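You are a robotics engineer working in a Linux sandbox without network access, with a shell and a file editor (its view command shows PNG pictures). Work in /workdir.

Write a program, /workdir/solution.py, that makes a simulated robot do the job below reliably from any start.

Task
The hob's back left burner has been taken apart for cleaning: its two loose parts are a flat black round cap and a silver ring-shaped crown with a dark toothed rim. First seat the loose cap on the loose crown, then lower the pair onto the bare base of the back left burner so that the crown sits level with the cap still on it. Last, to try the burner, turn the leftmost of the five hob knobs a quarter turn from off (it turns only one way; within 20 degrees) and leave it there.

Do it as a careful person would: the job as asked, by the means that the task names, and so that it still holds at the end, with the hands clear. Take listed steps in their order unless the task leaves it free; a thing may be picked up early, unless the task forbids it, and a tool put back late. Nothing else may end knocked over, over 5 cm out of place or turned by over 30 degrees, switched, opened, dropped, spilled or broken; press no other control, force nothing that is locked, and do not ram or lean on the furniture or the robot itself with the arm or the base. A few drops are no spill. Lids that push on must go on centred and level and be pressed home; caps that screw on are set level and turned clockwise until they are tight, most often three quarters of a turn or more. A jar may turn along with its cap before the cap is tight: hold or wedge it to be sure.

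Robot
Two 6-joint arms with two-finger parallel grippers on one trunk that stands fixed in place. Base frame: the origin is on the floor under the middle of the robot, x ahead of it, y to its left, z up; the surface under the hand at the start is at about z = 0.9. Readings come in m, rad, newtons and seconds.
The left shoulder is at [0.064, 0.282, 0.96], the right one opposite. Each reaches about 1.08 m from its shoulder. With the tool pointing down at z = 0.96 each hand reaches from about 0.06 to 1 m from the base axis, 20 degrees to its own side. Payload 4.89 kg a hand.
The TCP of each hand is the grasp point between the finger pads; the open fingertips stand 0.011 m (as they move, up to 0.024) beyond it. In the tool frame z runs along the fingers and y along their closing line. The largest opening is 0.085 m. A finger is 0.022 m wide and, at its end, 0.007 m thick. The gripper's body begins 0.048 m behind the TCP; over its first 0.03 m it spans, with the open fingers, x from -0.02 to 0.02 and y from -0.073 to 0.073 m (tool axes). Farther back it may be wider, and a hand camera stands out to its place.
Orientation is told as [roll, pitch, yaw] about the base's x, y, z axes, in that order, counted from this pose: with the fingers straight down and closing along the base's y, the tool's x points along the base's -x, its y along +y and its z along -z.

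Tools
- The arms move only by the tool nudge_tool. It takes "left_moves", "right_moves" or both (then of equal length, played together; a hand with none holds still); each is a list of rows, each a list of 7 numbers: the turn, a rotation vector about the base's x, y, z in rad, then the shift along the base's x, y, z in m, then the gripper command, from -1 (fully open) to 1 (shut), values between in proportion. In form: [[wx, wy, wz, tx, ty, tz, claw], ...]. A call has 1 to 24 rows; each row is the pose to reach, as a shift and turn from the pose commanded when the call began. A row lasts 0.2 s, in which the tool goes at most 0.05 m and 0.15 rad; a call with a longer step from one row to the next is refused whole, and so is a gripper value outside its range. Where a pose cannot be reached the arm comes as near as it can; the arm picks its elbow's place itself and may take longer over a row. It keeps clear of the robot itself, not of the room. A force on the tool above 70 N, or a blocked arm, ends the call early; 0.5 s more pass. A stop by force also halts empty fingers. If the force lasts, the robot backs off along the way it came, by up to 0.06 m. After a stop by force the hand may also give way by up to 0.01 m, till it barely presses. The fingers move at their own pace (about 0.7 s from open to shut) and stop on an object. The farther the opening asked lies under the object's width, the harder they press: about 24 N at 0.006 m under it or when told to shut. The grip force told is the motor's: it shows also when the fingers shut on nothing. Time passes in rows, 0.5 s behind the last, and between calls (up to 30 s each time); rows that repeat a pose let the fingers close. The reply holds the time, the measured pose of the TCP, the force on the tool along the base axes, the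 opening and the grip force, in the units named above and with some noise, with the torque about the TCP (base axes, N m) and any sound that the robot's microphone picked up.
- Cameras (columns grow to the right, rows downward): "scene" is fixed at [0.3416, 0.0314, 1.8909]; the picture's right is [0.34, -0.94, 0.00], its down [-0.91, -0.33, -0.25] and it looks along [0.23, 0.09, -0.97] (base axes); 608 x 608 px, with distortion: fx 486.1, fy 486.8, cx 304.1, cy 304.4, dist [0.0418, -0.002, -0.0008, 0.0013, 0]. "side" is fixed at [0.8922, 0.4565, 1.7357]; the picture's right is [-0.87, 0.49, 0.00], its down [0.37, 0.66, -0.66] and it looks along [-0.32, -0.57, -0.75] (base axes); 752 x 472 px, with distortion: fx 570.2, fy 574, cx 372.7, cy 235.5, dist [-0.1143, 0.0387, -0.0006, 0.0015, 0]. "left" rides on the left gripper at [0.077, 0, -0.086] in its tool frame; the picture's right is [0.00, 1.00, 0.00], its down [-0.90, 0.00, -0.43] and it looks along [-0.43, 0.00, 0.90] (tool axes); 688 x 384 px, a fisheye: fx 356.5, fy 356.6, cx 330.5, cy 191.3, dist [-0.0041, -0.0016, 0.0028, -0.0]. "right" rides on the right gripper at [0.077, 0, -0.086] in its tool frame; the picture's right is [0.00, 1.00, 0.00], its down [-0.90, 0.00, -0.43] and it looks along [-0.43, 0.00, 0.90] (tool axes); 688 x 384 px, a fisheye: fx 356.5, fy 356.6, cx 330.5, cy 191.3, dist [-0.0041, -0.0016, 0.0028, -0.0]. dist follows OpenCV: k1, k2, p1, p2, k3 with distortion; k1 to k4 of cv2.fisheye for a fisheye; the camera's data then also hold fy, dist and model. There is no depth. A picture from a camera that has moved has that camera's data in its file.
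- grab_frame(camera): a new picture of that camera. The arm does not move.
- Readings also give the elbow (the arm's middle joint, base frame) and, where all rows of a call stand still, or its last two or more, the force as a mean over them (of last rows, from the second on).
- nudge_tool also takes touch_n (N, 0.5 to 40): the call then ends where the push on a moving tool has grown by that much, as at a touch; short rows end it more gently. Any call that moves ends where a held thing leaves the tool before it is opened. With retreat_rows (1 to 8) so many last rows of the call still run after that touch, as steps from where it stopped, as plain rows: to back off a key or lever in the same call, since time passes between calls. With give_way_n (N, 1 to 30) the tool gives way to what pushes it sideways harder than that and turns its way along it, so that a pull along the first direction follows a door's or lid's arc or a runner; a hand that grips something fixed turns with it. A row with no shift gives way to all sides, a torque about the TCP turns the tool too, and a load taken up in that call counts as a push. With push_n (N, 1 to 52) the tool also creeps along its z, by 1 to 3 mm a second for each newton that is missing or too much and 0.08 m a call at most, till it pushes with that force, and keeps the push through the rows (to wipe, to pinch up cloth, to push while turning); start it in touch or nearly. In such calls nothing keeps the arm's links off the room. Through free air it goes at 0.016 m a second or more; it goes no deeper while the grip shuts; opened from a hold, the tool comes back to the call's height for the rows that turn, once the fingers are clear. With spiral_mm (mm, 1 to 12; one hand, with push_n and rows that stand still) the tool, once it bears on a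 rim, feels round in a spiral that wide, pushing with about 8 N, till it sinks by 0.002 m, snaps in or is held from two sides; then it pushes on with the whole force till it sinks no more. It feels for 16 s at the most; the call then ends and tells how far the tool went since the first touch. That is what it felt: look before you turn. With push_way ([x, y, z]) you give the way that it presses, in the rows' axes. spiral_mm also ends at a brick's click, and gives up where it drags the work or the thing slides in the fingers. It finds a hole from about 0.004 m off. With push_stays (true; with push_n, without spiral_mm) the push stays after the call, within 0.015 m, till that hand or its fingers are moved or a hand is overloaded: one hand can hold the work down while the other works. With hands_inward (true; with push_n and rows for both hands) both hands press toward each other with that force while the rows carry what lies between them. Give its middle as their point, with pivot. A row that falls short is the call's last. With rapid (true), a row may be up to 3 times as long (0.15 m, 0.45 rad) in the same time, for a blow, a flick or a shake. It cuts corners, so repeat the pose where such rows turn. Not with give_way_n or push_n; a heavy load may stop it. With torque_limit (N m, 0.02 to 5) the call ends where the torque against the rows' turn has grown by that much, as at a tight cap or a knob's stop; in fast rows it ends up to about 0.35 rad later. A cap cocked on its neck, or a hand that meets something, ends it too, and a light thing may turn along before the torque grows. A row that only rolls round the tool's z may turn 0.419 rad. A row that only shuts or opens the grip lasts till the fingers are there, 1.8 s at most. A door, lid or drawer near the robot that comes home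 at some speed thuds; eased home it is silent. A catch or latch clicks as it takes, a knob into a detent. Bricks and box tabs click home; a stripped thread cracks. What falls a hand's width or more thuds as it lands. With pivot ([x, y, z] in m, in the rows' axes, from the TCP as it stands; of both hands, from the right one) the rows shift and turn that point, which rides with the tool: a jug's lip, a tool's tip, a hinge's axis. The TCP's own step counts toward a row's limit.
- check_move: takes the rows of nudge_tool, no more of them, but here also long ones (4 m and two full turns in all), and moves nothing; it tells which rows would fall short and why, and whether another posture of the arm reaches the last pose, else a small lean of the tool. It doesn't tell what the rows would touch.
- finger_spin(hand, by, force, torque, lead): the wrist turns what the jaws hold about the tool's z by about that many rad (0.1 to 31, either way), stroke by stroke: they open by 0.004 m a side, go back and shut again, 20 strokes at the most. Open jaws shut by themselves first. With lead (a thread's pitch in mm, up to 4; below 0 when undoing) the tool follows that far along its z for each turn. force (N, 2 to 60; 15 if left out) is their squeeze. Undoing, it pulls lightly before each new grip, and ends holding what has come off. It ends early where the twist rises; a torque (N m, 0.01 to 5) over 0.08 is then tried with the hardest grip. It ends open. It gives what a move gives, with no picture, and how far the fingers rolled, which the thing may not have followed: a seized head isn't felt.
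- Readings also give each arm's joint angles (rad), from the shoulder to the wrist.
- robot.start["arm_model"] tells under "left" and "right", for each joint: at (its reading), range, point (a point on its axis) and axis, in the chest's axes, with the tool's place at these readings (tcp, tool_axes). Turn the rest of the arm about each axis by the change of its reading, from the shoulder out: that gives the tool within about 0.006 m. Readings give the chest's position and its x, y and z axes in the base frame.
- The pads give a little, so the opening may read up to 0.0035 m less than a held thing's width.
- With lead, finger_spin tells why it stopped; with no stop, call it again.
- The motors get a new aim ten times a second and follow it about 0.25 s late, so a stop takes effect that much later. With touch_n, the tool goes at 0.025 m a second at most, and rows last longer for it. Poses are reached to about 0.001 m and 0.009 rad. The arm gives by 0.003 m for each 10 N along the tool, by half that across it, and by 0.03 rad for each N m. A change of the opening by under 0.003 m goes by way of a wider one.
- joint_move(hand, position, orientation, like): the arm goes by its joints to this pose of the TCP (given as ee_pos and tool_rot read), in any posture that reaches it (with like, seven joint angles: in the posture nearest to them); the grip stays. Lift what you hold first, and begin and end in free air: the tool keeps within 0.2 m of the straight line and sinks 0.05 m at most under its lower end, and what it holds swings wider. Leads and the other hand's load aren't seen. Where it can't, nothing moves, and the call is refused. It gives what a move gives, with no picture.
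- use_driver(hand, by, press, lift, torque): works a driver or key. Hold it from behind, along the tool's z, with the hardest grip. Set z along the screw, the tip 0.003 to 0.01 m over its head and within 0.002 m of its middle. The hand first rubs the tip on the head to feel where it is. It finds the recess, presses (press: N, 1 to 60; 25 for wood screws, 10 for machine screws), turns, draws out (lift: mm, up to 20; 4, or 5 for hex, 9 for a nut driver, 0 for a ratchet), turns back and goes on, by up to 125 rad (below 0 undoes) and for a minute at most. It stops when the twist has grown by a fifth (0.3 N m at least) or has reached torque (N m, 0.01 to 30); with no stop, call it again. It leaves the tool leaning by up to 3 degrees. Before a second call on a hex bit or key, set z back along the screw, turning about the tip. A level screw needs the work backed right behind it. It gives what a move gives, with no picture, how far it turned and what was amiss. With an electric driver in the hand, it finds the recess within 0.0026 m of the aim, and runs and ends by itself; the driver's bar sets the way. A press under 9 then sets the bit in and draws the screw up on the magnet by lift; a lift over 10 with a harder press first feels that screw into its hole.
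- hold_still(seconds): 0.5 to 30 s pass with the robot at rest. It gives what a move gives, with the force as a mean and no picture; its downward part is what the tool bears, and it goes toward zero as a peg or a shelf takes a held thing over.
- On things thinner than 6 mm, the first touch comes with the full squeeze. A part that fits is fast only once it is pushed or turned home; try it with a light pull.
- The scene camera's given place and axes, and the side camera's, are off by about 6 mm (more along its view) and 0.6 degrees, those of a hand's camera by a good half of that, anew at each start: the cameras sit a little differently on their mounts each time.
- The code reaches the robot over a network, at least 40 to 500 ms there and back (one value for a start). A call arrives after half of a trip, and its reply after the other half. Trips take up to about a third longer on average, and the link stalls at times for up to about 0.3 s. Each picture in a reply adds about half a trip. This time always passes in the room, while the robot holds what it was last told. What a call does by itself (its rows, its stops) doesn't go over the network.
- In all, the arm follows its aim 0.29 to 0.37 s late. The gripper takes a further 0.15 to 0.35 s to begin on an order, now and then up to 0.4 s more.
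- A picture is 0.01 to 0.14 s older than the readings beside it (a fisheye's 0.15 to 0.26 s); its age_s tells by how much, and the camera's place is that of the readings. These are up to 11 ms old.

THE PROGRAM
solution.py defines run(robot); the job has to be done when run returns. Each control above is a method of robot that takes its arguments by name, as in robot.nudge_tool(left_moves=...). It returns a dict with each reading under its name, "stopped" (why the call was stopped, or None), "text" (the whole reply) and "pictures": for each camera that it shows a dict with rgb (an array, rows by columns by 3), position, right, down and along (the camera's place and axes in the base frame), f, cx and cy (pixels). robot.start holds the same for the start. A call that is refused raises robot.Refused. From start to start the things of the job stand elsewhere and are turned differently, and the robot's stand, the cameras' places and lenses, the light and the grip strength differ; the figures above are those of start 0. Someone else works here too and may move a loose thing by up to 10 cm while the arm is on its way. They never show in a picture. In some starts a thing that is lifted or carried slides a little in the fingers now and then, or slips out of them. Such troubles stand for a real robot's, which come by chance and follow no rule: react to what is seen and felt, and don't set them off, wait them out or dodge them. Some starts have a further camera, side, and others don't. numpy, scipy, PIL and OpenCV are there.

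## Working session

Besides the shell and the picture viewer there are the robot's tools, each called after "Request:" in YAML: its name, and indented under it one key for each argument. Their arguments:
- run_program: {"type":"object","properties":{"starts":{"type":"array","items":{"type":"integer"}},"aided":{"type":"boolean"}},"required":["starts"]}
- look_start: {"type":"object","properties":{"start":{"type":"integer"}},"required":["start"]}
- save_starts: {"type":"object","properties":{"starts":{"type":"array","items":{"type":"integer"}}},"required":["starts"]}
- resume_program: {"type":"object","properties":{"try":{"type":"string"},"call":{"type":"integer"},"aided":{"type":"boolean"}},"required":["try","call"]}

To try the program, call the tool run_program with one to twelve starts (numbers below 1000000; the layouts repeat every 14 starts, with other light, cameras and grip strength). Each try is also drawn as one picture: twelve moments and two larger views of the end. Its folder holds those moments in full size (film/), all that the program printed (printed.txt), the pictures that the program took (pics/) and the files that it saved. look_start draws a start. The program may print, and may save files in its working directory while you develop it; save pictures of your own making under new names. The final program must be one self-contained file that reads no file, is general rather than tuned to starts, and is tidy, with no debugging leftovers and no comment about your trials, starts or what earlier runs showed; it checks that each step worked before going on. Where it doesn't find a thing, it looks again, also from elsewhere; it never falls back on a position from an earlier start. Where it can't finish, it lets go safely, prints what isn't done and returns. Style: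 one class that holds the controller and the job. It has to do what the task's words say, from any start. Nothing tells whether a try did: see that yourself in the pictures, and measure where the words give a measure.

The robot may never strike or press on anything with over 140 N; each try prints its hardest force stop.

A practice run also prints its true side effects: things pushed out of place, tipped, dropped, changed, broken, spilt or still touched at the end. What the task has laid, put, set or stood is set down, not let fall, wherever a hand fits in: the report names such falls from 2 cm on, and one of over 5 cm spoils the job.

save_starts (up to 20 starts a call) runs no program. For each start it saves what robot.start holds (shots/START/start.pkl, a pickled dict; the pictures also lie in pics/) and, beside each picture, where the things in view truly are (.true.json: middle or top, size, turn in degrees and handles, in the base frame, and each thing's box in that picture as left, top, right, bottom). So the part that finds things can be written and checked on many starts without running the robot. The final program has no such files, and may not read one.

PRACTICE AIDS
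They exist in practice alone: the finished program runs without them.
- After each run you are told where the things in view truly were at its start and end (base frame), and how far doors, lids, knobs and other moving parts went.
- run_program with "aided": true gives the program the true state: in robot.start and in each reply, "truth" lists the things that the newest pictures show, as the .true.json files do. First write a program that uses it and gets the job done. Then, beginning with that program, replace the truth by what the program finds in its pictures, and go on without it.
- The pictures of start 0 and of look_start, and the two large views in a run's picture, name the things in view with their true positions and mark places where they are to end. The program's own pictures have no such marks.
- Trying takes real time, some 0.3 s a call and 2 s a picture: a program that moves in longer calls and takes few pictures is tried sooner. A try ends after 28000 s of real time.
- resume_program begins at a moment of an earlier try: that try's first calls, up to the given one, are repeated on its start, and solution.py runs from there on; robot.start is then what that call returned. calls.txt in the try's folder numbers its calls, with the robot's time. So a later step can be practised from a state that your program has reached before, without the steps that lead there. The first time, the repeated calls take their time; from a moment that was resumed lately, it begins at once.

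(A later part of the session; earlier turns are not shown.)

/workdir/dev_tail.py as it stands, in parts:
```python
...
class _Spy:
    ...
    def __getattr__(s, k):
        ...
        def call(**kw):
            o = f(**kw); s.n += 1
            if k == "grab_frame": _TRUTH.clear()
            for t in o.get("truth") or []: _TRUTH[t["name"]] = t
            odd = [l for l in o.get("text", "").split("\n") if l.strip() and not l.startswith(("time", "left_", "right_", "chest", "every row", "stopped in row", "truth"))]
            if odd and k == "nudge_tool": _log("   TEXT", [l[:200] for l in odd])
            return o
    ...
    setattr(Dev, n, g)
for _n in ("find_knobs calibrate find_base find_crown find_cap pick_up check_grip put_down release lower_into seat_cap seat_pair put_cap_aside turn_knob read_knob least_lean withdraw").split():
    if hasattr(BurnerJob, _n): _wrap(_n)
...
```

```bash
cd /workdir; cat > brief.py <<'E'
import sys,re,glob
for d in sys.argv[1:]:
    out=[]; 
    for l in open(d+'/log.txt'):
        m=re.match(r'   MEAS (\w+) v\[([\d, ]+)\].*-> (\S+) (\S+) (\S+) t\((\S+) (\S+)\) share (\S+)',l)
        if m: out.append(f"{m[1].lower()[:5]}{'3' if ',' in m[2] else ''}:{m[8].replace('0.','.')}"); continue
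        m=re.match(r'   CALIB.*share (\S+)',l)
        if m: out.append('CAL:'+m[1]); continue
        m=re.match(r'< (pick_up|lower_into|check_grip) (\w+)',l)
        if m: out.append(m[1].split('_')[0].upper()+('' if m[2]=='True' else '!FAIL')); continue
        m=re.match(r'> (put_down|put_cap_aside|find_crown|turn_knob)',l)
        if m: out.append('['+m[1]+']'); continue
        if 'STOP' in l and "row's lin" not in l: out.append('<STOP '+l.split('STOP')[1].strip()[:90]+'>')
        if 'TEXT' in l and 'click' not in l: out.append('<'+l.strip()[5:110]+'>')
        if 'Traceback' in l: out.append('CRASH')
    print(d.split('/')[-1],' '.join(out))
E
python3 brief.py runs/009_*; grep -h CALIB runs/009_*/log.txt | cut -c1-220
```

```text
009_start1 <["right joints allow a turn about the tool's z of: [3.142, -2.793]"]> <["left joints allow a turn about the tool's z of: [3.665, -2.269]"]> <["left joints allow a turn about the tool's z of: [3.665, -2.269]"]> <["left joints allow a turn about the tool's z of: [3.491, -2.443]"]> <["left joints allow a turn about the tool's z of: [4.712, -1.222]"]> <["left joints allow a turn about the tool's z of: [3.665, -2.269]"]> <["left joints allow a turn about the tool's z of: [3.665, -2.269]"]> <["left joints allow a turn about the tool's z of: [3.491, -2.443]"]> <["left joints allow a turn about the tool's z of: [3.491, -2.443]"]> <["left joints allow a turn about the tool's z of: [1.92, -4.014]"]> <["left joints allow a turn about the tool's z of: [3.491, -2.443]"]> CAL:0.98 <["left joints allow a turn about the tool's z of: [3.491, -2.618]"]> <["left joints allow a turn about the tool's z of: [3.316, -2.618]"]> <["left joints allow a turn about the tool's z of: [3.316, -2.618]"]> <["left joints allow a turn about the tool's z of: [2.967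, -2.967]"]> <["left joints allow a turn about the tool's z of: [3.316, -2.618]"]> base3:.98 <["left joints allow a turn about the tool's z of: [3.316, -2.618]"]> <["left joints allow a turn about the tool's z of: [3.491, -2.443]"]> <["left joints allow a turn about the tool's z of: [3.665, -2.269]"]> <["left joints allow a turn about the tool's z of: [3.665, -2.269]"]> <["left joints allow a turn about the tool's z of: [3.316, -2.618]"]> <["left joints allow a turn about the tool's z of: [3.84, -2.094]"]> cap3:.89 <["left joints allow a turn about the tool's z of: [3.84, -2.269]"]> <["left joints allow a turn about the tool's z of: [3.84, -2.269]"]> <["left joints allow a turn about the tool's z of: [3.84, -2.269]"]> cap:.64 cap:.95 <["left joints allow a turn about the tool's z of: [3.84, -2.269]"]> <["left joints allow a turn about the tool's z of: [3.84, -2.269]"]> PICK!FAIL <["left joints allow a turn about the tool's z of: [3.665, -2.269]"]> <["left joints allow a turn about the tool's z of: [3.316, -2.618]"]> <["left joints allow a turn about the tool's z of: [3.84, -2.094]"]> cap3:.52 <["left joints allow a turn about the tool's z of: [4.189, -1.745]"]> <["left joints allow a turn about the tool's z of: [4.189, -1.745]"]> <["left joints allow a turn about the tool's z of: [4.189, -1.745]"]> cap:.76 cap:.76 <["left joints allow a turn about the tool's z of: [4.189, -1.745]"]> PICK <["left joints allow a turn about the tool's z of: [3.665, -2.269]"]> cap:.93 CHECK <["left joints allow a turn about the tool's z of: [3.491, -2.443]"]> crown:1.00 <["left joints allow a turn about the tool's z of: [3.491, -2.443]"]> <["left joints allow a turn about the tool's z of: [3.491, -2.443]"]> <["left joints allow a turn about the tool's z of: [3.491, -2.443]"]> LOWER <["left joints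 allow a turn about the tool's z of: [3.491, -2.443]"]> <["left joints allow a turn about the tool's z of: [3.491, -2.443]"]> <["left joints allow a turn about the tool's z of: [3.491, -2.443]"]> <["left joints allow a turn about the tool's z of: [3.142, -2.793]"]> <["left joints allow a turn about the tool's z of: [3.665, -2.443]"]> cap3:.73 pair3:.86 <["left joints allow a turn about the tool's z of: [3.491, -2.443]"]> <["left joints allow a turn about the tool's z of: [3.491, -2.443]"]> <["left joints allow a turn about the tool's z of: [3.491, -2.443]"]> pair:.89 pair:.96 <["left joints allow a turn about the tool's z of: [3.491, -2.443]"]> PICK <["left joints allow a turn about the tool's z of: [3.491, -2.443]"]> <["left joints allow a turn about the tool's z of: [3.316, -2.618]"]> <["left joints allow a turn about the tool's z of: [3.316, -2.618]"]> <["left joints allow a turn about the tool's z of: [3.316, -2.618]"]> pair:.99 CHECK <["left joints allow a turn about the tool's z of: [3.316, -2.618]"]> <["left joints allow a turn about the tool's z of: [3.316, -2.618]"]> <["left joints allow a turn about the tool's z of: [3.316, -2.618]"]> LOWER <["left joints allow a turn about the tool's z of: [3.316, -2.618]"]> <["left joints allow a turn about the tool's z of: [3.316, -2.618]"]> <["left joints allow a turn about the tool's z of: [3.316, -2.618]"]> <["left joints allow a turn about the tool's z of: [2.967, -2.967]"]> <["left joints allow a turn about the tool's z of: [3.316, -2.618]"]> cap3:.80 pair3:.97 [turn_knob] <["left joints allow a turn about the tool's z of: [3.316, -2.618]"]> <["left joints allow a turn about the tool's z of: [3.491, -2.443]"]> <["left joints allow a turn about the tool's z of: [1.745, -4.189]"]> <["left joints allow a turn about the tool's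 z of: [0.524, -5.411]"]> knob:.70 <["left joints allow a turn about the tool's z of: [0.524, -5.585]"]> <["left joints allow a turn about the tool's z of: [0.524, -5.585]"]> <["left joints allow a turn about the tool's z of: [0.524, -5.585]"]> <["left joints allow a turn about the tool's z of: [0.524, -5.585]"]> <["left joints allow a turn about the tool's z of: [1.396, -4.712]"]> <["left joints allow a turn about the tool's z of: [2.094, -4.014]"]> <["left joints allow a turn about the tool's z of: [2.094, -4.014]"]> <["left joints allow a turn about the tool's z of: [2.094, -3.84]"]> knob:.89 <["left joints allow a turn about the tool's z of: [2.094, -3.84]"]> <["left joints allow a turn about the tool's z of: [3.142, -2.793]"]>
009_start11 <["right joints allow a turn about the tool's z of: [3.142, -2.793]"]> <["left joints allow a turn about the tool's z of: [3.665, -2.269]"]> <["left joints allow a turn about the tool's z of: [3.665, -2.269]"]> <["left joints allow a turn about the tool's z of: [3.316, -2.618]"]> <["left joints allow a turn about the tool's z of: [3.316, -2.618]"]> <["left joints allow a turn about the tool's z of: [4.538, -1.396]"]> <["left joints allow a turn about the tool's z of: [3.491, -2.443]"]> <["left joints allow a turn about the tool's z of: [3.491, -2.443]"]> <["left joints allow a turn about the tool's z of: [3.316, -2.618]"]> <["left joints allow a turn about the tool's z of: [3.316, -2.618]"]> <["left joints allow a turn about the tool's z of: [1.92, -4.189]"]> <["left joints allow a turn about the tool's z of: [3.316, -2.618]"]> CAL:0.98 <["left joints allow a turn about the tool's z of: [3.316, -2.618]"]> <["left joints allow a turn about the tool's z of: [3.316, -2.618]"]> <["left joints allow a turn about the tool's z of: [3.316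, -2.618]"]> <["left joints allow a turn about the tool's z of: [2.793, -3.142]"]> <["left joints allow a turn about the tool's z of: [3.316, -2.793]"]> base3:.98 <["left joints allow a turn about the tool's z of: [3.316, -2.793]"]> <["left joints allow a turn about the tool's z of: [3.316, -2.618]"]> <["left joints allow a turn about the tool's z of: [3.665, -2.269]"]> <["left joints allow a turn about the tool's z of: [3.84, -2.269]"]> <["left joints allow a turn about the tool's z of: [3.491, -2.618]"]> <["left joints allow a turn about the tool's z of: [3.84, -2.094]"]> cap3:.90 <["left joints allow a turn about the tool's z of: [3.84, -2.269]"]> <["left joints allow a turn about the tool's z of: [3.84, -2.269]"]> <["left joints allow a turn about the tool's z of: [3.84, -2.269]"]> cap:.89 cap:.92 <["left joints allow a turn about the tool's z of: [3.84, -2.269]"]> PICK <["left joints allow a turn about the tool's z of: [3.491, -2.443]"]> cap:.92 CHECK <["left joints allow a turn about the tool's z of: [3.316, -2.618]"]> crown:1.00 <["left joints allow a turn about the tool's z of: [3.316, -2.618]"]> <["left joints allow a turn about the tool's z of: [3.316, -2.618]"]> <["left joints allow a turn about the tool's z of: [3.316, -2.618]"]> LOWER <["left joints allow a turn about the tool's z of: [3.316, -2.618]"]> <["left joints allow a turn about the tool's z of: [3.316, -2.618]"]> <["left joints allow a turn about the tool's z of: [3.316, -2.618]"]> <["left joints allow a turn about the tool's z of: [2.967, -2.967]"]> <["left joints allow a turn about the tool's z of: [3.491, -2.443]"]> cap3:.59 pair3:.87 <["left joints allow a turn about the tool's z of: [3.491, -2.618]"]> <["left joints allow a turn about the tool's z of: [3.491, -2.618]"]> <["left joints allow a turn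 about the tool's z of: [3.491, -2.618]"]> pair:.96 pair:.97 <["left joints allow a turn about the tool's z of: [3.491, -2.618]"]> PICK <["left joints allow a turn about the tool's z of: [3.316, -2.618]"]> <["left joints allow a turn about the tool's z of: [3.142, -2.793]"]> <["left joints allow a turn about the tool's z of: [3.316, -2.618]"]> <["left joints allow a turn about the tool's z of: [3.316, -2.793]"]> pair:1.00 CHECK <["left joints allow a turn about the tool's z of: [3.316, -2.793]"]> <["left joints allow a turn about the tool's z of: [3.316, -2.793]"]> <["left joints allow a turn about the tool's z of: [3.316, -2.793]"]> LOWER <["left joints allow a turn about the tool's z of: [3.316, -2.793]"]> <["left joints allow a turn about the tool's z of: [3.316, -2.793]"]> <["left joints allow a turn about the tool's z of: [3.316, -2.618]"]> <["left joints allow a turn about the tool's z of: [2.793, -3.142]"]> <["left joints allow a turn about the tool's z of: [3.316, -2.793]"]> cap3:.87 pair3:.99 [turn_knob] <["left joints allow a turn about the tool's z of: [3.316, -2.793]"]> <["left joints allow a turn about the tool's z of: [3.316, -2.618]"]> <["left joints allow a turn about the tool's z of: [1.745, -4.363]"]> <["left joints allow a turn about the tool's z of: [0.349, -5.585]"]> knob:.81 <["left joints allow a turn about the tool's z of: [0.349, -5.585]"]> <["left joints allow a turn about the tool's z of: [0.349, -5.585]"]> <["left joints allow a turn about the tool's z of: [0.349, -5.585]"]> <["left joints allow a turn about the tool's z of: [0.349, -5.585]"]> <["left joints allow a turn about the tool's z of: [1.222, -4.712]"]> <["left joints allow a turn about the tool's z of: [1.92, -4.014]"]> <["left joints allow a turn about the tool's z of: [1.92, -4.014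]"]> <["left joints allow a turn about the tool's z of: [1.92, -4.014]"]> knob:.87 <["left joints allow a turn about the tool's z of: [1.92, -4.014]"]> <["left joints allow a turn about the tool's z of: [3.142, -2.793]"]>
009_start2 <["right joints allow a turn about the tool's z of: [3.142, -2.793]"]> <["left joints allow a turn about the tool's z of: [3.665, -2.269]"]> <["left joints allow a turn about the tool's z of: [3.665, -2.269]"]> <["left joints allow a turn about the tool's z of: [3.316, -2.618]"]> <["left joints allow a turn about the tool's z of: [3.316, -2.618]"]> <["left joints allow a turn about the tool's z of: [4.538, -1.396]"]> <["left joints allow a turn about the tool's z of: [3.491, -2.443]"]> <["left joints allow a turn about the tool's z of: [3.491, -2.443]"]> <["left joints allow a turn about the tool's z of: [3.142, -2.793]"]> <["left joints allow a turn about the tool's z of: [3.142, -2.793]"]> <["left joints allow a turn about the tool's z of: [1.745, -4.189]"]> <["left joints allow a turn about the tool's z of: [3.316, -2.618]"]> CAL:0.98 <["left joints allow a turn about the tool's z of: [3.316, -2.618]"]> <["left joints allow a turn about the tool's z of: [3.142, -2.793]"]> <["left joints allow a turn about the tool's z of: [3.142, -2.793]"]> <["left joints allow a turn about the tool's z of: [2.793, -3.142]"]> <["left joints allow a turn about the tool's z of: [3.142, -2.793]"]> base3:.98 <["left joints allow a turn about the tool's z of: [3.142, -2.793]"]> <["left joints allow a turn about the tool's z of: [3.316, -2.618]"]> <["left joints allow a turn about the tool's z of: [3.665, -2.443]"]> <["left joints allow a turn about the tool's z of: [3.491, -2.443]"]> <["left joints allow a turn about the tool's z of: [3.142, -2.793]"]> <["left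 joints allow a turn about the tool's z of: [3.665, -2.269]"]> cap3:.77 <["left joints allow a turn about the tool's z of: [3.491, -2.443]"]> <["left joints allow a turn about the tool's z of: [3.491, -2.443]"]> <["left joints allow a turn about the tool's z of: [3.491, -2.443]"]> cap:.84 cap:.78 <["left joints allow a turn about the tool's z of: [3.491, -2.443]"]> PICK <["left joints allow a turn about the tool's z of: [3.491, -2.443]"]> cap:.90 CHECK <["left joints allow a turn about the tool's z of: [3.316, -2.618]"]> crown:1.00 <["left joints allow a turn about the tool's z of: [3.316, -2.618]"]> <["left joints allow a turn about the tool's z of: [3.316, -2.618]"]> <["left joints allow a turn about the tool's z of: [3.316, -2.618]"]> LOWER <["left joints allow a turn about the tool's z of: [3.316, -2.618]"]> <["left joints allow a turn about the tool's z of: [3.316, -2.618]"]> <["left joints allow a turn about the tool's z of: [3.316, -2.618]"]> <["left joints allow a turn about the tool's z of: [2.793, -3.142]"]> <["left joints allow a turn about the tool's z of: [3.316, -2.618]"]> cap3:.72 pair3:.90 <["left joints allow a turn about the tool's z of: [3.316, -2.618]"]> <["left joints allow a turn about the tool's z of: [3.316, -2.618]"]> <["left joints allow a turn about the tool's z of: [3.316, -2.618]"]> pair:.74 pair:.96 <["left joints allow a turn about the tool's z of: [3.316, -2.618]"]> PICK <["left joints allow a turn about the tool's z of: [3.316, -2.793]"]> <["left joints allow a turn about the tool's z of: [3.142, -2.793]"]> <["left joints allow a turn about the tool's z of: [3.316, -2.793]"]> <["left joints allow a turn about the tool's z of: [3.142, -2.793]"]> pair:1.00 CHECK <["left joints allow a turn about the tool's z of: [3.142, -2.793]"]> <["left joints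 allow a turn about the tool's z of: [3.142, -2.793]"]> <["left joints allow a turn about the tool's z of: [3.142, -2.793]"]> LOWER <["left joints allow a turn about the tool's z of: [3.142, -2.793]"]> <["left joints allow a turn about the tool's z of: [3.142, -2.793]"]> <["left joints allow a turn about the tool's z of: [3.142, -2.793]"]> <["left joints allow a turn about the tool's z of: [2.793, -3.142]"]> <["left joints allow a turn about the tool's z of: [3.142, -2.793]"]> cap3:.82 pair3:1.00 [turn_knob] <["left joints allow a turn about the tool's z of: [3.142, -2.793]"]> <["left joints allow a turn about the tool's z of: [3.316, -2.618]"]> <["left joints allow a turn about the tool's z of: [1.571, -4.363]"]> <["left joints allow a turn about the tool's z of: [0.349, -5.585]"]> knob:.80 <["left joints allow a turn about the tool's z of: [0.349, -5.585]"]> <["left joints allow a turn about the tool's z of: [0.349, -5.585]"]> <["left joints allow a turn about the tool's z of: [0.349, -5.585]"]> <["left joints allow a turn about the tool's z of: [0.349, -5.585]"]> <["left joints allow a turn about the tool's z of: [1.222, -4.712]"]> <["left joints allow a turn about the tool's z of: [1.92, -4.014]"]> <["left joints allow a turn about the tool's z of: [1.92, -4.014]"]> <["left joints allow a turn about the tool's z of: [1.92, -4.014]"]> knob:.88 <["left joints allow a turn about the tool's z of: [1.92, -4.014]"]> <["left joints allow a turn about the tool's z of: [3.142, -2.793]"]>
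< truncated 4007 characters > tool's z of: [3.491, -2.443]"]> <["left joints allow a turn about the tool's z of: [3.491, -2.443]"]> <["left joints allow a turn about the tool's z of: [3.491, -2.443]"]> pair:.97 pair:1.00 <["left joints allow a turn about the tool's z of: [3.491, -2.443]"]> <STOP stopped in row 5 (left hand): the held thing left the tool; the commanded pose is now the > <["left joints allow a turn about the tool's z of: [3.491, -2.443]"]> <["left joints allow a turn about the tool's z of: [3.491, -2.443]"]> PICK!FAIL <["left joints allow a turn about the tool's z of: [3.316, -2.618]"]> <["left joints allow a turn about the tool's z of: [2.967, -2.967]"]> <["left joints allow a turn about the tool's z of: [3.491, -2.443]"]> cap3:.60 pair3:.90 <["left joints allow a turn about the tool's z of: [3.491, -2.443]"]> <["left joints allow a turn about the tool's z of: [3.491, -2.443]"]> <["left joints allow a turn about the tool's z of: [3.491, -2.443]"]> pair:1.00 pair:1.00 <["left joints allow a turn about the tool's z of: [3.491, -2.443]"]> PICK <["left joints allow a turn about the tool's z of: [3.316, -2.618]"]> <["left joints allow a turn about the tool's z of: [3.142, -2.793]"]> <["left joints allow a turn about the tool's z of: [3.316, -2.618]"]> <["left joints allow a turn about the tool's z of: [3.316, -2.618]"]> pair:1.00 CHECK <["left joints allow a turn about the tool's z of: [3.316, -2.618]"]> <["left joints allow a turn about the tool's z of: [3.316, -2.618]"]> <["left joints allow a turn about the tool's z of: [3.316, -2.618]"]> LOWER <["left joints allow a turn about the tool's z of: [3.316, -2.618]"]> <["left joints allow a turn about the tool's z of: [3.316, -2.618]"]> <["left joints allow a turn about the tool's z of: [3.316, -2.618]"]> <["left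 joints allow a turn about the tool's z of: [2.793, -3.142]"]> <["left joints allow a turn about the tool's z of: [3.316, -2.618]"]> cap3:.76 pair3:.97 [turn_knob] <["left joints allow a turn about the tool's z of: [3.316, -2.618]"]> <["left joints allow a turn about the tool's z of: [3.316, -2.618]"]> <["left joints allow a turn about the tool's z of: [1.745, -4.189]"]> <["left joints allow a turn about the tool's z of: [0.524, -5.585]"]> knob:.77 <["left joints allow a turn about the tool's z of: [0.349, -5.585]"]> <["left joints allow a turn about the tool's z of: [0.349, -5.585]"]> <["left joints allow a turn about the tool's z of: [0.349, -5.585]"]> <["left joints allow a turn about the tool's z of: [0.349, -5.585]"]> <["left joints allow a turn about the tool's z of: [1.222, -4.712]"]> <["left joints allow a turn about the tool's z of: [1.92, -4.014]"]> <["left joints allow a turn about the tool's z of: [1.92, -4.014]"]> <["left joints allow a turn about the tool's z of: [2.094, -4.014]"]> knob:.88 <["left joints allow a turn about the tool's z of: [2.094, -4.014]"]> <["left joints allow a turn about the tool's z of: [3.142, -2.793]"]>
009_start5 <["right joints allow a turn about the tool's z of: [3.142, -2.793]"]> <["left joints allow a turn about the tool's z of: [3.665, -2.269]"]> <["left joints allow a turn about the tool's z of: [3.665, -2.269]"]> <["left joints allow a turn about the tool's z of: [3.316, -2.793]"]> <["left joints allow a turn about the tool's z of: [3.316, -2.793]"]> <["left joints allow a turn about the tool's z of: [4.538, -1.571]"]> <["left joints allow a turn about the tool's z of: [3.491, -2.443]"]> <["left joints allow a turn about the tool's z of: [3.491, -2.443]"]> <["left joints allow a turn about the tool's z of: [3.142, -2.793]"]>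 <["left joints allow a turn about the tool's z of: [3.142, -2.793]"]> <["left joints allow a turn about the tool's z of: [1.745, -4.189]"]> <["left joints allow a turn about the tool's z of: [3.316, -2.793]"]> CAL:0.98 <["left joints allow a turn about the tool's z of: [3.316, -2.793]"]> <["left joints allow a turn about the tool's z of: [3.142, -2.793]"]> <["left joints allow a turn about the tool's z of: [3.142, -2.793]"]> <["left joints allow a turn about the tool's z of: [2.793, -3.142]"]> <["left joints allow a turn about the tool's z of: [3.142, -2.793]"]> base3:.91 <["left joints allow a turn about the tool's z of: [3.142, -2.793]"]> <["left joints allow a turn about the tool's z of: [3.316, -2.618]"]> <["left joints allow a turn about the tool's z of: [3.665, -2.269]"]> <["left joints allow a turn about the tool's z of: [3.665, -2.443]"]> <["left joints allow a turn about the tool's z of: [3.665, -2.443]"]> <["left joints allow a turn about the tool's z of: [3.142, -2.793]"]> <["left joints allow a turn about the tool's z of: [3.665, -2.269]"]> cap3:.88 <["left joints allow a turn about the tool's z of: [3.665, -2.443]"]> <["left joints allow a turn about the tool's z of: [3.665, -2.443]"]> <["left joints allow a turn about the tool's z of: [3.665, -2.443]"]> cap:.94 cap:.93 <["left joints allow a turn about the tool's z of: [3.665, -2.443]"]> PICK <["left joints allow a turn about the tool's z of: [3.491, -2.618]"]> cap:.82 CHECK <["left joints allow a turn about the tool's z of: [3.316, -2.793]"]> crown:1.00 <["left joints allow a turn about the tool's z of: [3.316, -2.793]"]> <["left joints allow a turn about the tool's z of: [3.316, -2.793]"]> <["left joints allow a turn about the tool's z of: [3.316, -2.793]"]> LOWER <["left joints allow a turn about the tool's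 z of: [3.316, -2.793]"]> <["left joints allow a turn about the tool's z of: [3.316, -2.793]"]> <["left joints allow a turn about the tool's z of: [3.316, -2.793]"]> <["left joints allow a turn about the tool's z of: [2.793, -3.142]"]> <["left joints allow a turn about the tool's z of: [3.316, -2.618]"]> cap3:.56 pair3:.88 <["left joints allow a turn about the tool's z of: [3.316, -2.618]"]> <["left joints allow a turn about the tool's z of: [3.316, -2.618]"]> <["left joints allow a turn about the tool's z of: [3.316, -2.618]"]> pair:.96 pair:.99 <["left joints allow a turn about the tool's z of: [3.316, -2.618]"]> PICK <["left joints allow a turn about the tool's z of: [3.316, -2.793]"]> <["left joints allow a turn about the tool's z of: [3.142, -2.793]"]> <["left joints allow a turn about the tool's z of: [3.316, -2.793]"]> <["left joints allow a turn about the tool's z of: [3.142, -2.793]"]> pair:1.00 CHECK <["left joints allow a turn about the tool's z of: [3.142, -2.793]"]> <["left joints allow a turn about the tool's z of: [3.142, -2.793]"]> <["left joints allow a turn about the tool's z of: [3.142, -2.793]"]> LOWER <["left joints allow a turn about the tool's z of: [3.142, -2.793]"]> <["left joints allow a turn about the tool's z of: [3.142, -2.793]"]> <["left joints allow a turn about the tool's z of: [3.142, -2.793]"]> <["left joints allow a turn about the tool's z of: [2.793, -3.142]"]> <["left joints allow a turn about the tool's z of: [3.142, -2.793]"]> cap3:.80 pair3:.98 [turn_knob] <["left joints allow a turn about the tool's z of: [3.142, -2.793]"]> <["left joints allow a turn about the tool's z of: [3.316, -2.618]"]> <["left joints allow a turn about the tool's z of: [1.571, -4.363]"]> <["left joints allow a turn about the tool's z of: [0.349, -5.585]"]>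 knob:.79 <["left joints allow a turn about the tool's z of: [0.349, -5.76]"]> <["left joints allow a turn about the tool's z of: [0.349, -5.76]"]> <["left joints allow a turn about the tool's z of: [0.349, -5.76]"]> <["left joints allow a turn about the tool's z of: [0.349, -5.76]"]> <["left joints allow a turn about the tool's z of: [1.222, -4.887]"]> <["left joints allow a turn about the tool's z of: [1.92, -4.189]"]> <["left joints allow a turn about the tool's z of: [1.92, -4.189]"]> <["left joints allow a turn about the tool's z of: [1.92, -4.189]"]> <["left joints allow a turn about the tool's z of: [1.92, -4.014]"]> knob:.87 <["left joints allow a turn about the tool's z of: [1.92, -4.014]"]> <["left joints allow a turn about the tool's z of: [3.142, -2.793]"]>
009_start9 <["right joints allow a turn about the tool's z of: [3.142, -2.793]"]> <["left joints allow a turn about the tool's z of: [3.665, -2.269]"]> <["left joints allow a turn about the tool's z of: [3.665, -2.443]"]> <["left joints allow a turn about the tool's z of: [3.491, -2.618]"]> <["left joints allow a turn about the tool's z of: [4.712, -1.396]"]> <["left joints allow a turn about the tool's z of: [3.665, -2.269]"]> <["left joints allow a turn about the tool's z of: [3.665, -2.269]"]> <["left joints allow a turn about the tool's z of: [3.316, -2.618]"]> <["left joints allow a turn about the tool's z of: [3.316, -2.618]"]> <["left joints allow a turn about the tool's z of: [1.92, -4.014]"]> <["left joints allow a turn about the tool's z of: [3.491, -2.618]"]> CAL:0.99 <["left joints allow a turn about the tool's z of: [3.316, -2.618]"]> <["left joints allow a turn about the tool's z of: [3.316, -2.618]"]> <["left joints allow a turn about the tool's z of: [3.316, -2.618]"]> <["left joints allow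 a turn about the tool's z of: [2.967, -3.142]"]> <["left joints allow a turn about the tool's z of: [3.316, -2.618]"]> base3:.94 <["left joints allow a turn about the tool's z of: [3.316, -2.618]"]> <["left joints allow a turn about the tool's z of: [3.491, -2.618]"]> <["left joints allow a turn about the tool's z of: [3.665, -2.269]"]> <["left joints allow a turn about the tool's z of: [3.665, -2.269]"]> <["left joints allow a turn about the tool's z of: [3.316, -2.618]"]> <["left joints allow a turn about the tool's z of: [3.84, -2.094]"]> cap3:.88 <["left joints allow a turn about the tool's z of: [3.665, -2.269]"]> <["left joints allow a turn about the tool's z of: [3.665, -2.269]"]> <["left joints allow a turn about the tool's z of: [3.665, -2.269]"]> cap:.94 cap:.93 <["left joints allow a turn about the tool's z of: [3.665, -2.269]"]> PICK <["left joints allow a turn about the tool's z of: [3.665, -2.269]"]> <["left joints allow a turn about the tool's z of: [3.665, -2.269]"]> <["left joints allow a turn about the tool's z of: [3.665, -2.269]"]> <["left joints allow a turn about the tool's z of: [3.665, -2.269]"]> <["left joints allow a turn about the tool's z of: [3.316, -2.618]"]> <["left joints allow a turn about the tool's z of: [3.84, -2.094]"]> cap3:.71 <["left joints allow a turn about the tool's z of: [4.014, -2.094]"]> <["left joints allow a turn about the tool's z of: [4.014, -2.094]"]> <["left joints allow a turn about the tool's z of: [4.014, -2.094]"]> cap:.78 cap:.77 <["left joints allow a turn about the tool's z of: [4.014, -2.094]"]> PICK <["left joints allow a turn about the tool's z of: [3.665, -2.269]"]> cap:.89 CHECK <["left joints allow a turn about the tool's z of: [3.491, -2.618]"]> crown:1.00 <["left joints allow a turn about the tool's z of: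 [3.491, -2.618]"]> <STOP stopped in row 3 (left hand): the held thing left the tool; the commanded pose is now the > <["left joints allow a turn about the tool's z of: [3.491, -2.618]"]> <["left joints allow a turn about the tool's z of: [3.491, -2.618]"]> <["left joints allow a turn about the tool's z of: [3.491, -2.618]"]> <["left joints allow a turn about the tool's z of: [3.142, -2.967]"]> <["left joints allow a turn about the tool's z of: [3.665, -2.443]"]> cap3:.64 pair3:.89 <["left joints allow a turn about the tool's z of: [3.491, -2.443]"]> <["left joints allow a turn about the tool's z of: [3.491, -2.443]"]> <["left joints allow a turn about the tool's z of: [3.491, -2.443]"]> pair:.96 pair:1.00 <["left joints allow a turn about the tool's z of: [3.491, -2.443]"]> PICK <["left joints allow a turn about the tool's z of: [3.316, -2.618]"]> <["left joints allow a turn about the tool's z of: [3.316, -2.793]"]> <["left joints allow a turn about the tool's z of: [3.316, -2.618]"]> <["left joints allow a turn about the tool's z of: [3.316, -2.618]"]> pair:.99 CHECK <["left joints allow a turn about the tool's z of: [3.316, -2.618]"]> <["left joints allow a turn about the tool's z of: [3.316, -2.618]"]> <["left joints allow a turn about the tool's z of: [3.316, -2.618]"]> LOWER <["left joints allow a turn about the tool's z of: [3.316, -2.618]"]> <["left joints allow a turn about the tool's z of: [3.316, -2.618]"]> <["left joints allow a turn about the tool's z of: [3.316, -2.618]"]> <["left joints allow a turn about the tool's z of: [2.967, -3.142]"]> <["left joints allow a turn about the tool's z of: [3.316, -2.618]"]> cap3:.76 pair3:.96 [turn_knob] <["left joints allow a turn about the tool's z of: [3.316, -2.618]"]> <["left joints allow a turn about the tool's z of: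 [3.491, -2.618]"]> <["left joints allow a turn about the tool's z of: [1.745, -4.189]"]> <["left joints allow a turn about the tool's z of: [0.524, -5.411]"]> knob:.79 <["left joints allow a turn about the tool's z of: [0.349, -5.585]"]> <["left joints allow a turn about the tool's z of: [0.349, -5.585]"]> <["left joints allow a turn about the tool's z of: [0.349, -5.585]"]> <["left joints allow a turn about the tool's z of: [0.349, -5.585]"]> <["left joints allow a turn about the tool's z of: [1.222, -4.712]"]> <["left joints allow a turn about the tool's z of: [1.92, -4.014]"]> <["left joints allow a turn about the tool's z of: [1.92, -4.014]"]> <["left joints allow a turn about the tool's z of: [2.094, -3.84]"]> knob:.87 <["left joints allow a turn about the tool's z of: [2.094, -3.84]"]> <["left joints allow a turn about the tool's z of: [3.142, -2.793]"]>
   CALIB v[8, 10, 12, 16, 18, 20] 0.4507 0.0503 0.9008 t(0.0 -0.0) lens [ 0.0019  0.0026 -0.0009 -0.0004 -0.0083  0.0027 -0.0446] share 0.98  cap 0.418 -0.118 0.9000 tilt 0 yaw -145.0 | crown 0.450 0.050 0.8998 tilt 0 ya
   CALIB v[9, 11, 13, 17, 19, 21] 0.5003 0.0998 0.8996 t(0.0 -0.0) lens [-0.0013 -0.0003 -0.0038 -0.0064  0.0034  0.0035  0.063 ] share 0.98  cap 0.421 -0.121 0.9000 tilt 0 yaw 103.0 | crown 0.500 0.100 0.8998 tilt 0 yaw
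   CALIB v[9, 11, 13, 17, 19, 21] 0.4500 0.1503 0.9003 t(-0.0 -0.0) lens [ 0.0015  0.0012  0.0051 -0.0077 -0.0025  0.0015  0.1506] share 0.98  cap 0.486 -0.014 0.9000 tilt 0 yaw -83.0 | crown 0.450 0.150 0.8998 tilt 0 ya
   CALIB v[8, 10, 12, 16, 18, 20] 0.4492 0.1001 0.9002 t(0.0 -0.0) lens [-0.0006 -0.0024  0.0017 -0.0036 -0.0047  0.0059  0.0926] share 0.97  cap 0.385 -0.034 0.9000 tilt 0 yaw -90.0 | crown 0.450 0.100 0.8998 tilt 0 yaw
   CALIB v[9, 11, 13, 17, 19, 21] 0.5000 0.1506 0.9004 t(-0.0 0.0) lens [ 0.0003 -0.0034  0.0008 -0.0042  0.0003 -0.0002 -0.0181] share 0.98  cap 0.521 -0.069 0.9000 tilt 0 yaw -7.0 | crown 0.500 0.150 0.8998 tilt 0 yaw 
   CALIB v[8, 10, 12, 16, 18, 20] 0.3995 0.0997 0.8998 t(0.0 0.0) lens [-0.0006 -0.005   0.0104  0.0052 -0.0003 -0.0004 -0.0019] share 0.99  cap 0.340 -0.012 0.9000 tilt 0 yaw -2.0 | crown 0.400 0.100 0.8998 tilt 0 yaw -
```

```bash
cd /workdir; sed -i 's/"every row", /"every row", "left joints", "right joints", /' dev_tail.py; sed -i "s/'click' not in l/'click' not in l and 'joints allow' not in l/" brief.py; sed -i '/joints allow/d' runs/009_*/log.txt; cat > seg.sh <<'E'
#!/bin/bash
# seg.sh run from to : compact log between call numbers
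python3 - "$@" <<'P'
import sys,re
d,a,b=sys.argv[1],int(sys.argv[2]),int(sys.argv[3]); moves=len(sys.argv)>4; n=0
for l in open(f'runs/{d}/log.txt'):
    m=re.search(r'#(\d+)',l) or re.search(r'(\d+)\] guess',l)
    if m: n=int(m[1])
    if not a<=n<=b or 'least_lean' in l or l.strip().endswith(' None'): continue
    if l.startswith('  #') and not moves and 'STOP' not in l: continue
    l=re.sub(r' +',' ',l.rstrip()); l=re.sub(r'guess .*-> ','',l); l=re.sub(r'\(\d+\.\ds\)','',l); l=l.replace(' 0.',' .').replace('-0.','-.').replace('the force on the tool changed by as much as was asked','touch').replace(' (left hand)','')
    l=re.sub(r'; the commanded.*','',l)
    print(l[:190])
P
E
chmod +x seg.sh; python3 brief.py runs/009_start3; echo; ./seg.sh 009_start1 40 62; echo; ./seg.sh 009_start9 44 72; echo; ./seg.sh 009_start3 44 112
```

```text
009_start3 CAL:0.97 base3:.99 cap3:.93 cap:.86 cap:.81 PICK!FAIL cap3:.88 cap:.87 cap:.85 PICK cap:.93 CHECK crown:1.00 LOWER cap3:.77 pair3:.90 pair:.67 pair:.99 PICK!FAIL cap3:.60 pair3:.83 pair:.97 pair:1.00 <STOP stopped in row 5 (left hand): the held thing left the tool; the commanded pose is now the > PICK!FAIL cap3:.60 pair3:.90 pair:1.00 pair:1.00 PICK pair:1.00 CHECK LOWER cap3:.76 pair3:.97 [turn_knob] knob:.77 knob:.88

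 MEAS CAP v[39, 41, 43] .4190 -.1179 .9006 t(-.1 -.1) share .89  cap .418 -.118 .9000 tilt 0 yaw -145.0 | crown .450 .050 .8998 tilt 0 yaw -90.0
< find_cap ('CAP', array([ .419 , -.1179, .9006, -.0025, -.0022]))
> seat_cap #43
> pick_up #45
 MEAS CAP v[49] .4197 -.0377 .9006 t(-.1 -.1) share .64  cap .418 -.038 .9020 tilt 4 yaw -147.0 | crown .450 .050 .8998 tilt 0 yaw -90.0
 MEAS CAP v[49] .4228 -.0226 .8802 t(9.1 13.6) share .95  cap .418 -.038 .9020 tilt 4 yaw -147.0 | crown .450 .050 .8998 tilt 0 yaw -90.0
< pick_up False
> find_cap #51
 MEAS CAP v[54, 56, 58] .4190 -.0301 .9003 t(-.4 -.7) share .52  cap .418 -.030 .9000 tilt 0 yaw -146.0 | crown .450 .050 .8998 tilt 0 yaw -90.0
< find_cap ('CAP', array([ .419 , -.0301, .9003, -.0063, -.0122]))
> seat_cap #58
> pick_up #60

> pick_up #45
 MEAS CAP v[49] .3394 -.0125 .9000 t(-.2 -.1) share .94  cap .340 -.013 .9000 tilt 0 yaw -2.0 | crown .400 .100 .8998 tilt 0 yaw -90.0
 MEAS CAP v[49] .3398 -.0125 .8995 t(-.3 -.4) share .93  cap .340 -.013 .9000 tilt 0 yaw -2.0 | crown .400 .100 .8998 tilt 0 yaw -90.0
< pick_up True [-.0003 .0001 -.0164 .0025 -.0016 1. ]
> release #51
> find_cap #53
 MEAS CAP v[56, 58, 60] .3562 .0161 .9003 t(-.1 .1) share .71  cap .357 .016 .9000 tilt 0 yaw -4.0 | crown .400 .100 .8998 tilt 0 yaw -90.0
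< find_cap ('CAP', array([ .3562, .0161, .9003, -.0023, .0017]))
> seat_cap #60
> pick_up #62
 MEAS CAP v[66] .3559 .0165 .9003 t(-.1 .1) share .78  cap .357 .016 .9000 tilt 0 yaw -4.0 | crown .400 .100 .8998 tilt 0 yaw -90.0
 MEAS CAP v[66] .3566 .0165 .8993 t(-.4 -.6) share .77  cap .357 .016 .9000 tilt 0 yaw -4.0 | crown .400 .100 .8998 tilt 0 yaw -90.0
< pick_up True [-. .0003 -.016 .0023 -.0003 1. ]
> check_grip #68
 MEAS CAP v[69] .3576 .0200 .9317 t(-.0 -.1) share .89  cap .358 .020 .9320 tilt 0 yaw -22.0 | crown .400 .100 .8998 tilt 0 yaw -90.0
< check_grip True [-. -.0001 -.0159 .0075 -.0066 1. ]
 MEAS CROWN_RIM v[71] .3994 .0995 .8998 t(0.0 .0) share 1.00  cap .420 .099 .9330 tilt 0 yaw -23.0 | crown .400 .100 .8998 tilt 0 yaw -90.0
 #72 t106.3 goal [ .3993 .0998 .9487 -.0066 -.0075 -.0089] err [ 1. -.3 .6] op .0666 gf .1 F [0.6, -.6, .0] STOP stopped in row 3: the held thing left the tool
> release #72

> pick_up #45
 MEAS CAP v[49] .3844 -.0338 .9003 t(-.0 -.1) share .86  cap .385 -.034 .9000 tilt 0 yaw -90.0 | crown .450 .100 .8998 tilt 0 yaw -90.0
 MEAS CAP v[49] .3848 -.0338 .8998 t(0.1 -.5) share .81  cap .385 -.034 .9000 tilt 0 yaw -90.0 | crown .450 .100 .8998 tilt 0 yaw -90.0
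> release #50
< pick_up False
> find_cap #52
 MEAS CAP v[55, 57, 59] .3848 -.0278 .9003 t(-.0 -.1) share .88  cap .385 -.028 .9000 tilt 0 yaw -90.0 | crown .450 .100 .8998 tilt 0 yaw -90.0
< find_cap ('CAP', array([ .3848, -.0278, .9003, -.0008, -.0009]))
> seat_cap #59
> pick_up #61
 MEAS CAP v[65] .3850 -.0282 .9003 t(-.0 -.1) share .87  cap .385 -.028 .9000 tilt 0 yaw -90.0 | crown .450 .100 .8998 tilt 0 yaw -90.0
 MEAS CAP v[65] .3854 -.0282 .8997 t(-.0 -.5) share .85  cap .385 -.028 .9000 tilt 0 yaw -90.0 | crown .450 .100 .8998 tilt 0 yaw -90.0
< pick_up True [-.0003 -. -.0162 .0041 .0028 1. ]
> check_grip #67
 MEAS CAP v[68] .4087 .0177 .9334 t(-.2 -.4) share .93  cap .409 .018 .9330 tilt 0 yaw -90.0 | crown .450 .100 .8998 tilt 0 yaw -90.0
< check_grip True [-.0005 . -.0163 .0052 .0036 1. ]
 MEAS CROWN_RIM v[70] .4493 .0998 .9002 t(0.0 -.0) share 1.00  cap .470 .100 .9340 tilt 0 yaw -90.0 | crown .450 .100 .8998 tilt 0 yaw -90.0
> lower_into #71
 #73 t102.8 goal [ .4497 .0997 .9259 .0036 -.0052 -.0061] err [-.5 -.2 4. ] op .0755 gf 34.8 F [0.8, -.4, .4] STOP stopped in row 17: touch
< lower_into True .4488 .0996 .9136 t(0.0 .1)
> release #73
> find_cap #75
 MEAS CAP v[78, 80, 82] .4478 .0999 .9132 t(-.5 -1.9) share .77  cap .449 .100 .9130 tilt 0 yaw -90.0 | crown .450 .100 .8998 tilt 0 yaw -90.0
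 MEAS PAIR v[78, 80, 82] .4490 .0997 .9001 t(-.5 .3) share .90  cap .449 .100 .9130 tilt 0 yaw -90.0 | crown .450 .100 .8998 tilt 0 yaw -90.0
< find_cap ('PAIR', array([ .449 , .0997, .9001, -.0086, .0059]))
> seat_pair #82
> pick_up #82
 MEAS PAIR v[86] .4492 .0991 .9001 t(-.5 .3) share .67  cap .449 .099 .9130 tilt 0 yaw -91.0 | crown .450 .100 .8998 tilt 0 yaw -90.0
 MEAS PAIR v[86] .4493 .0994 .9004 t(-.1 -.2) share .99  cap .449 .099 .9130 tilt 0 yaw -91.0 | crown .450 .100 .8998 tilt 0 yaw -90.0
> release #87
< pick_up False
> find_cap #89
 MEAS CAP v[92, 94, 96] .4495 .0990 .9135 t(-1.2 -2.3) share .60  cap .452 .098 .9130 tilt 0 yaw -95.0 | crown .452 .099 .8998 tilt 0 yaw -93.0
 MEAS PAIR v[92, 94, 96] .4511 .0986 .9003 t(-.9 -.4) share .83  cap .452 .098 .9130 tilt 0 yaw -95.0 | crown .452 .099 .8998 tilt 0 yaw -93.0
< find_cap ('PAIR', array([ .4511, .0986, .9003, -.0164, -.0066]))
> seat_pair #96
> pick_up #96
 MEAS PAIR v[100] .4513 .0990 .9003 t(-.9 -.4) share .97  cap .452 .098 .9130 tilt 0 yaw -95.0 | crown .452 .099 .8998 tilt 0 yaw -93.0
 MEAS PAIR v[100] .4509 .0992 .9005 t(-.3 -.4) share 1.00  cap .452 .098 .9130 tilt 0 yaw -95.0 | crown .452 .099 .8998 tilt 0 yaw -93.0
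 #101 t148.6 goal [ .4471 .0991 .9533 -.0187 -.5066 .0029] err [-.7 -. -.9] op .0664 gf .1 F [-.1, -.9, 1.0] STOP stopped in row 5: the held thing left the tool
> release #101
< pick_up False
> find_cap #103
 MEAS CAP v[106, 108, 110] .4493 .0982 .9134 t(-.6 -2.6) share .60  cap .452 .098 .9130 tilt 0 yaw -95.0 | crown .451 .098 .8998 tilt 0 yaw -93.0
 MEAS PAIR v[106, 108, 110] .4510 .0979 .9002 t(-.3 -.7) share .90  cap .452 .098 .9130 tilt 0 yaw -95.0 | crown .451 .098 .8998 tilt 0 yaw -93.0
< find_cap ('PAIR', array([ .451 , .0979, .9002, -.0056, -.0128]))
> seat_pair #110
> pick_up #110
```

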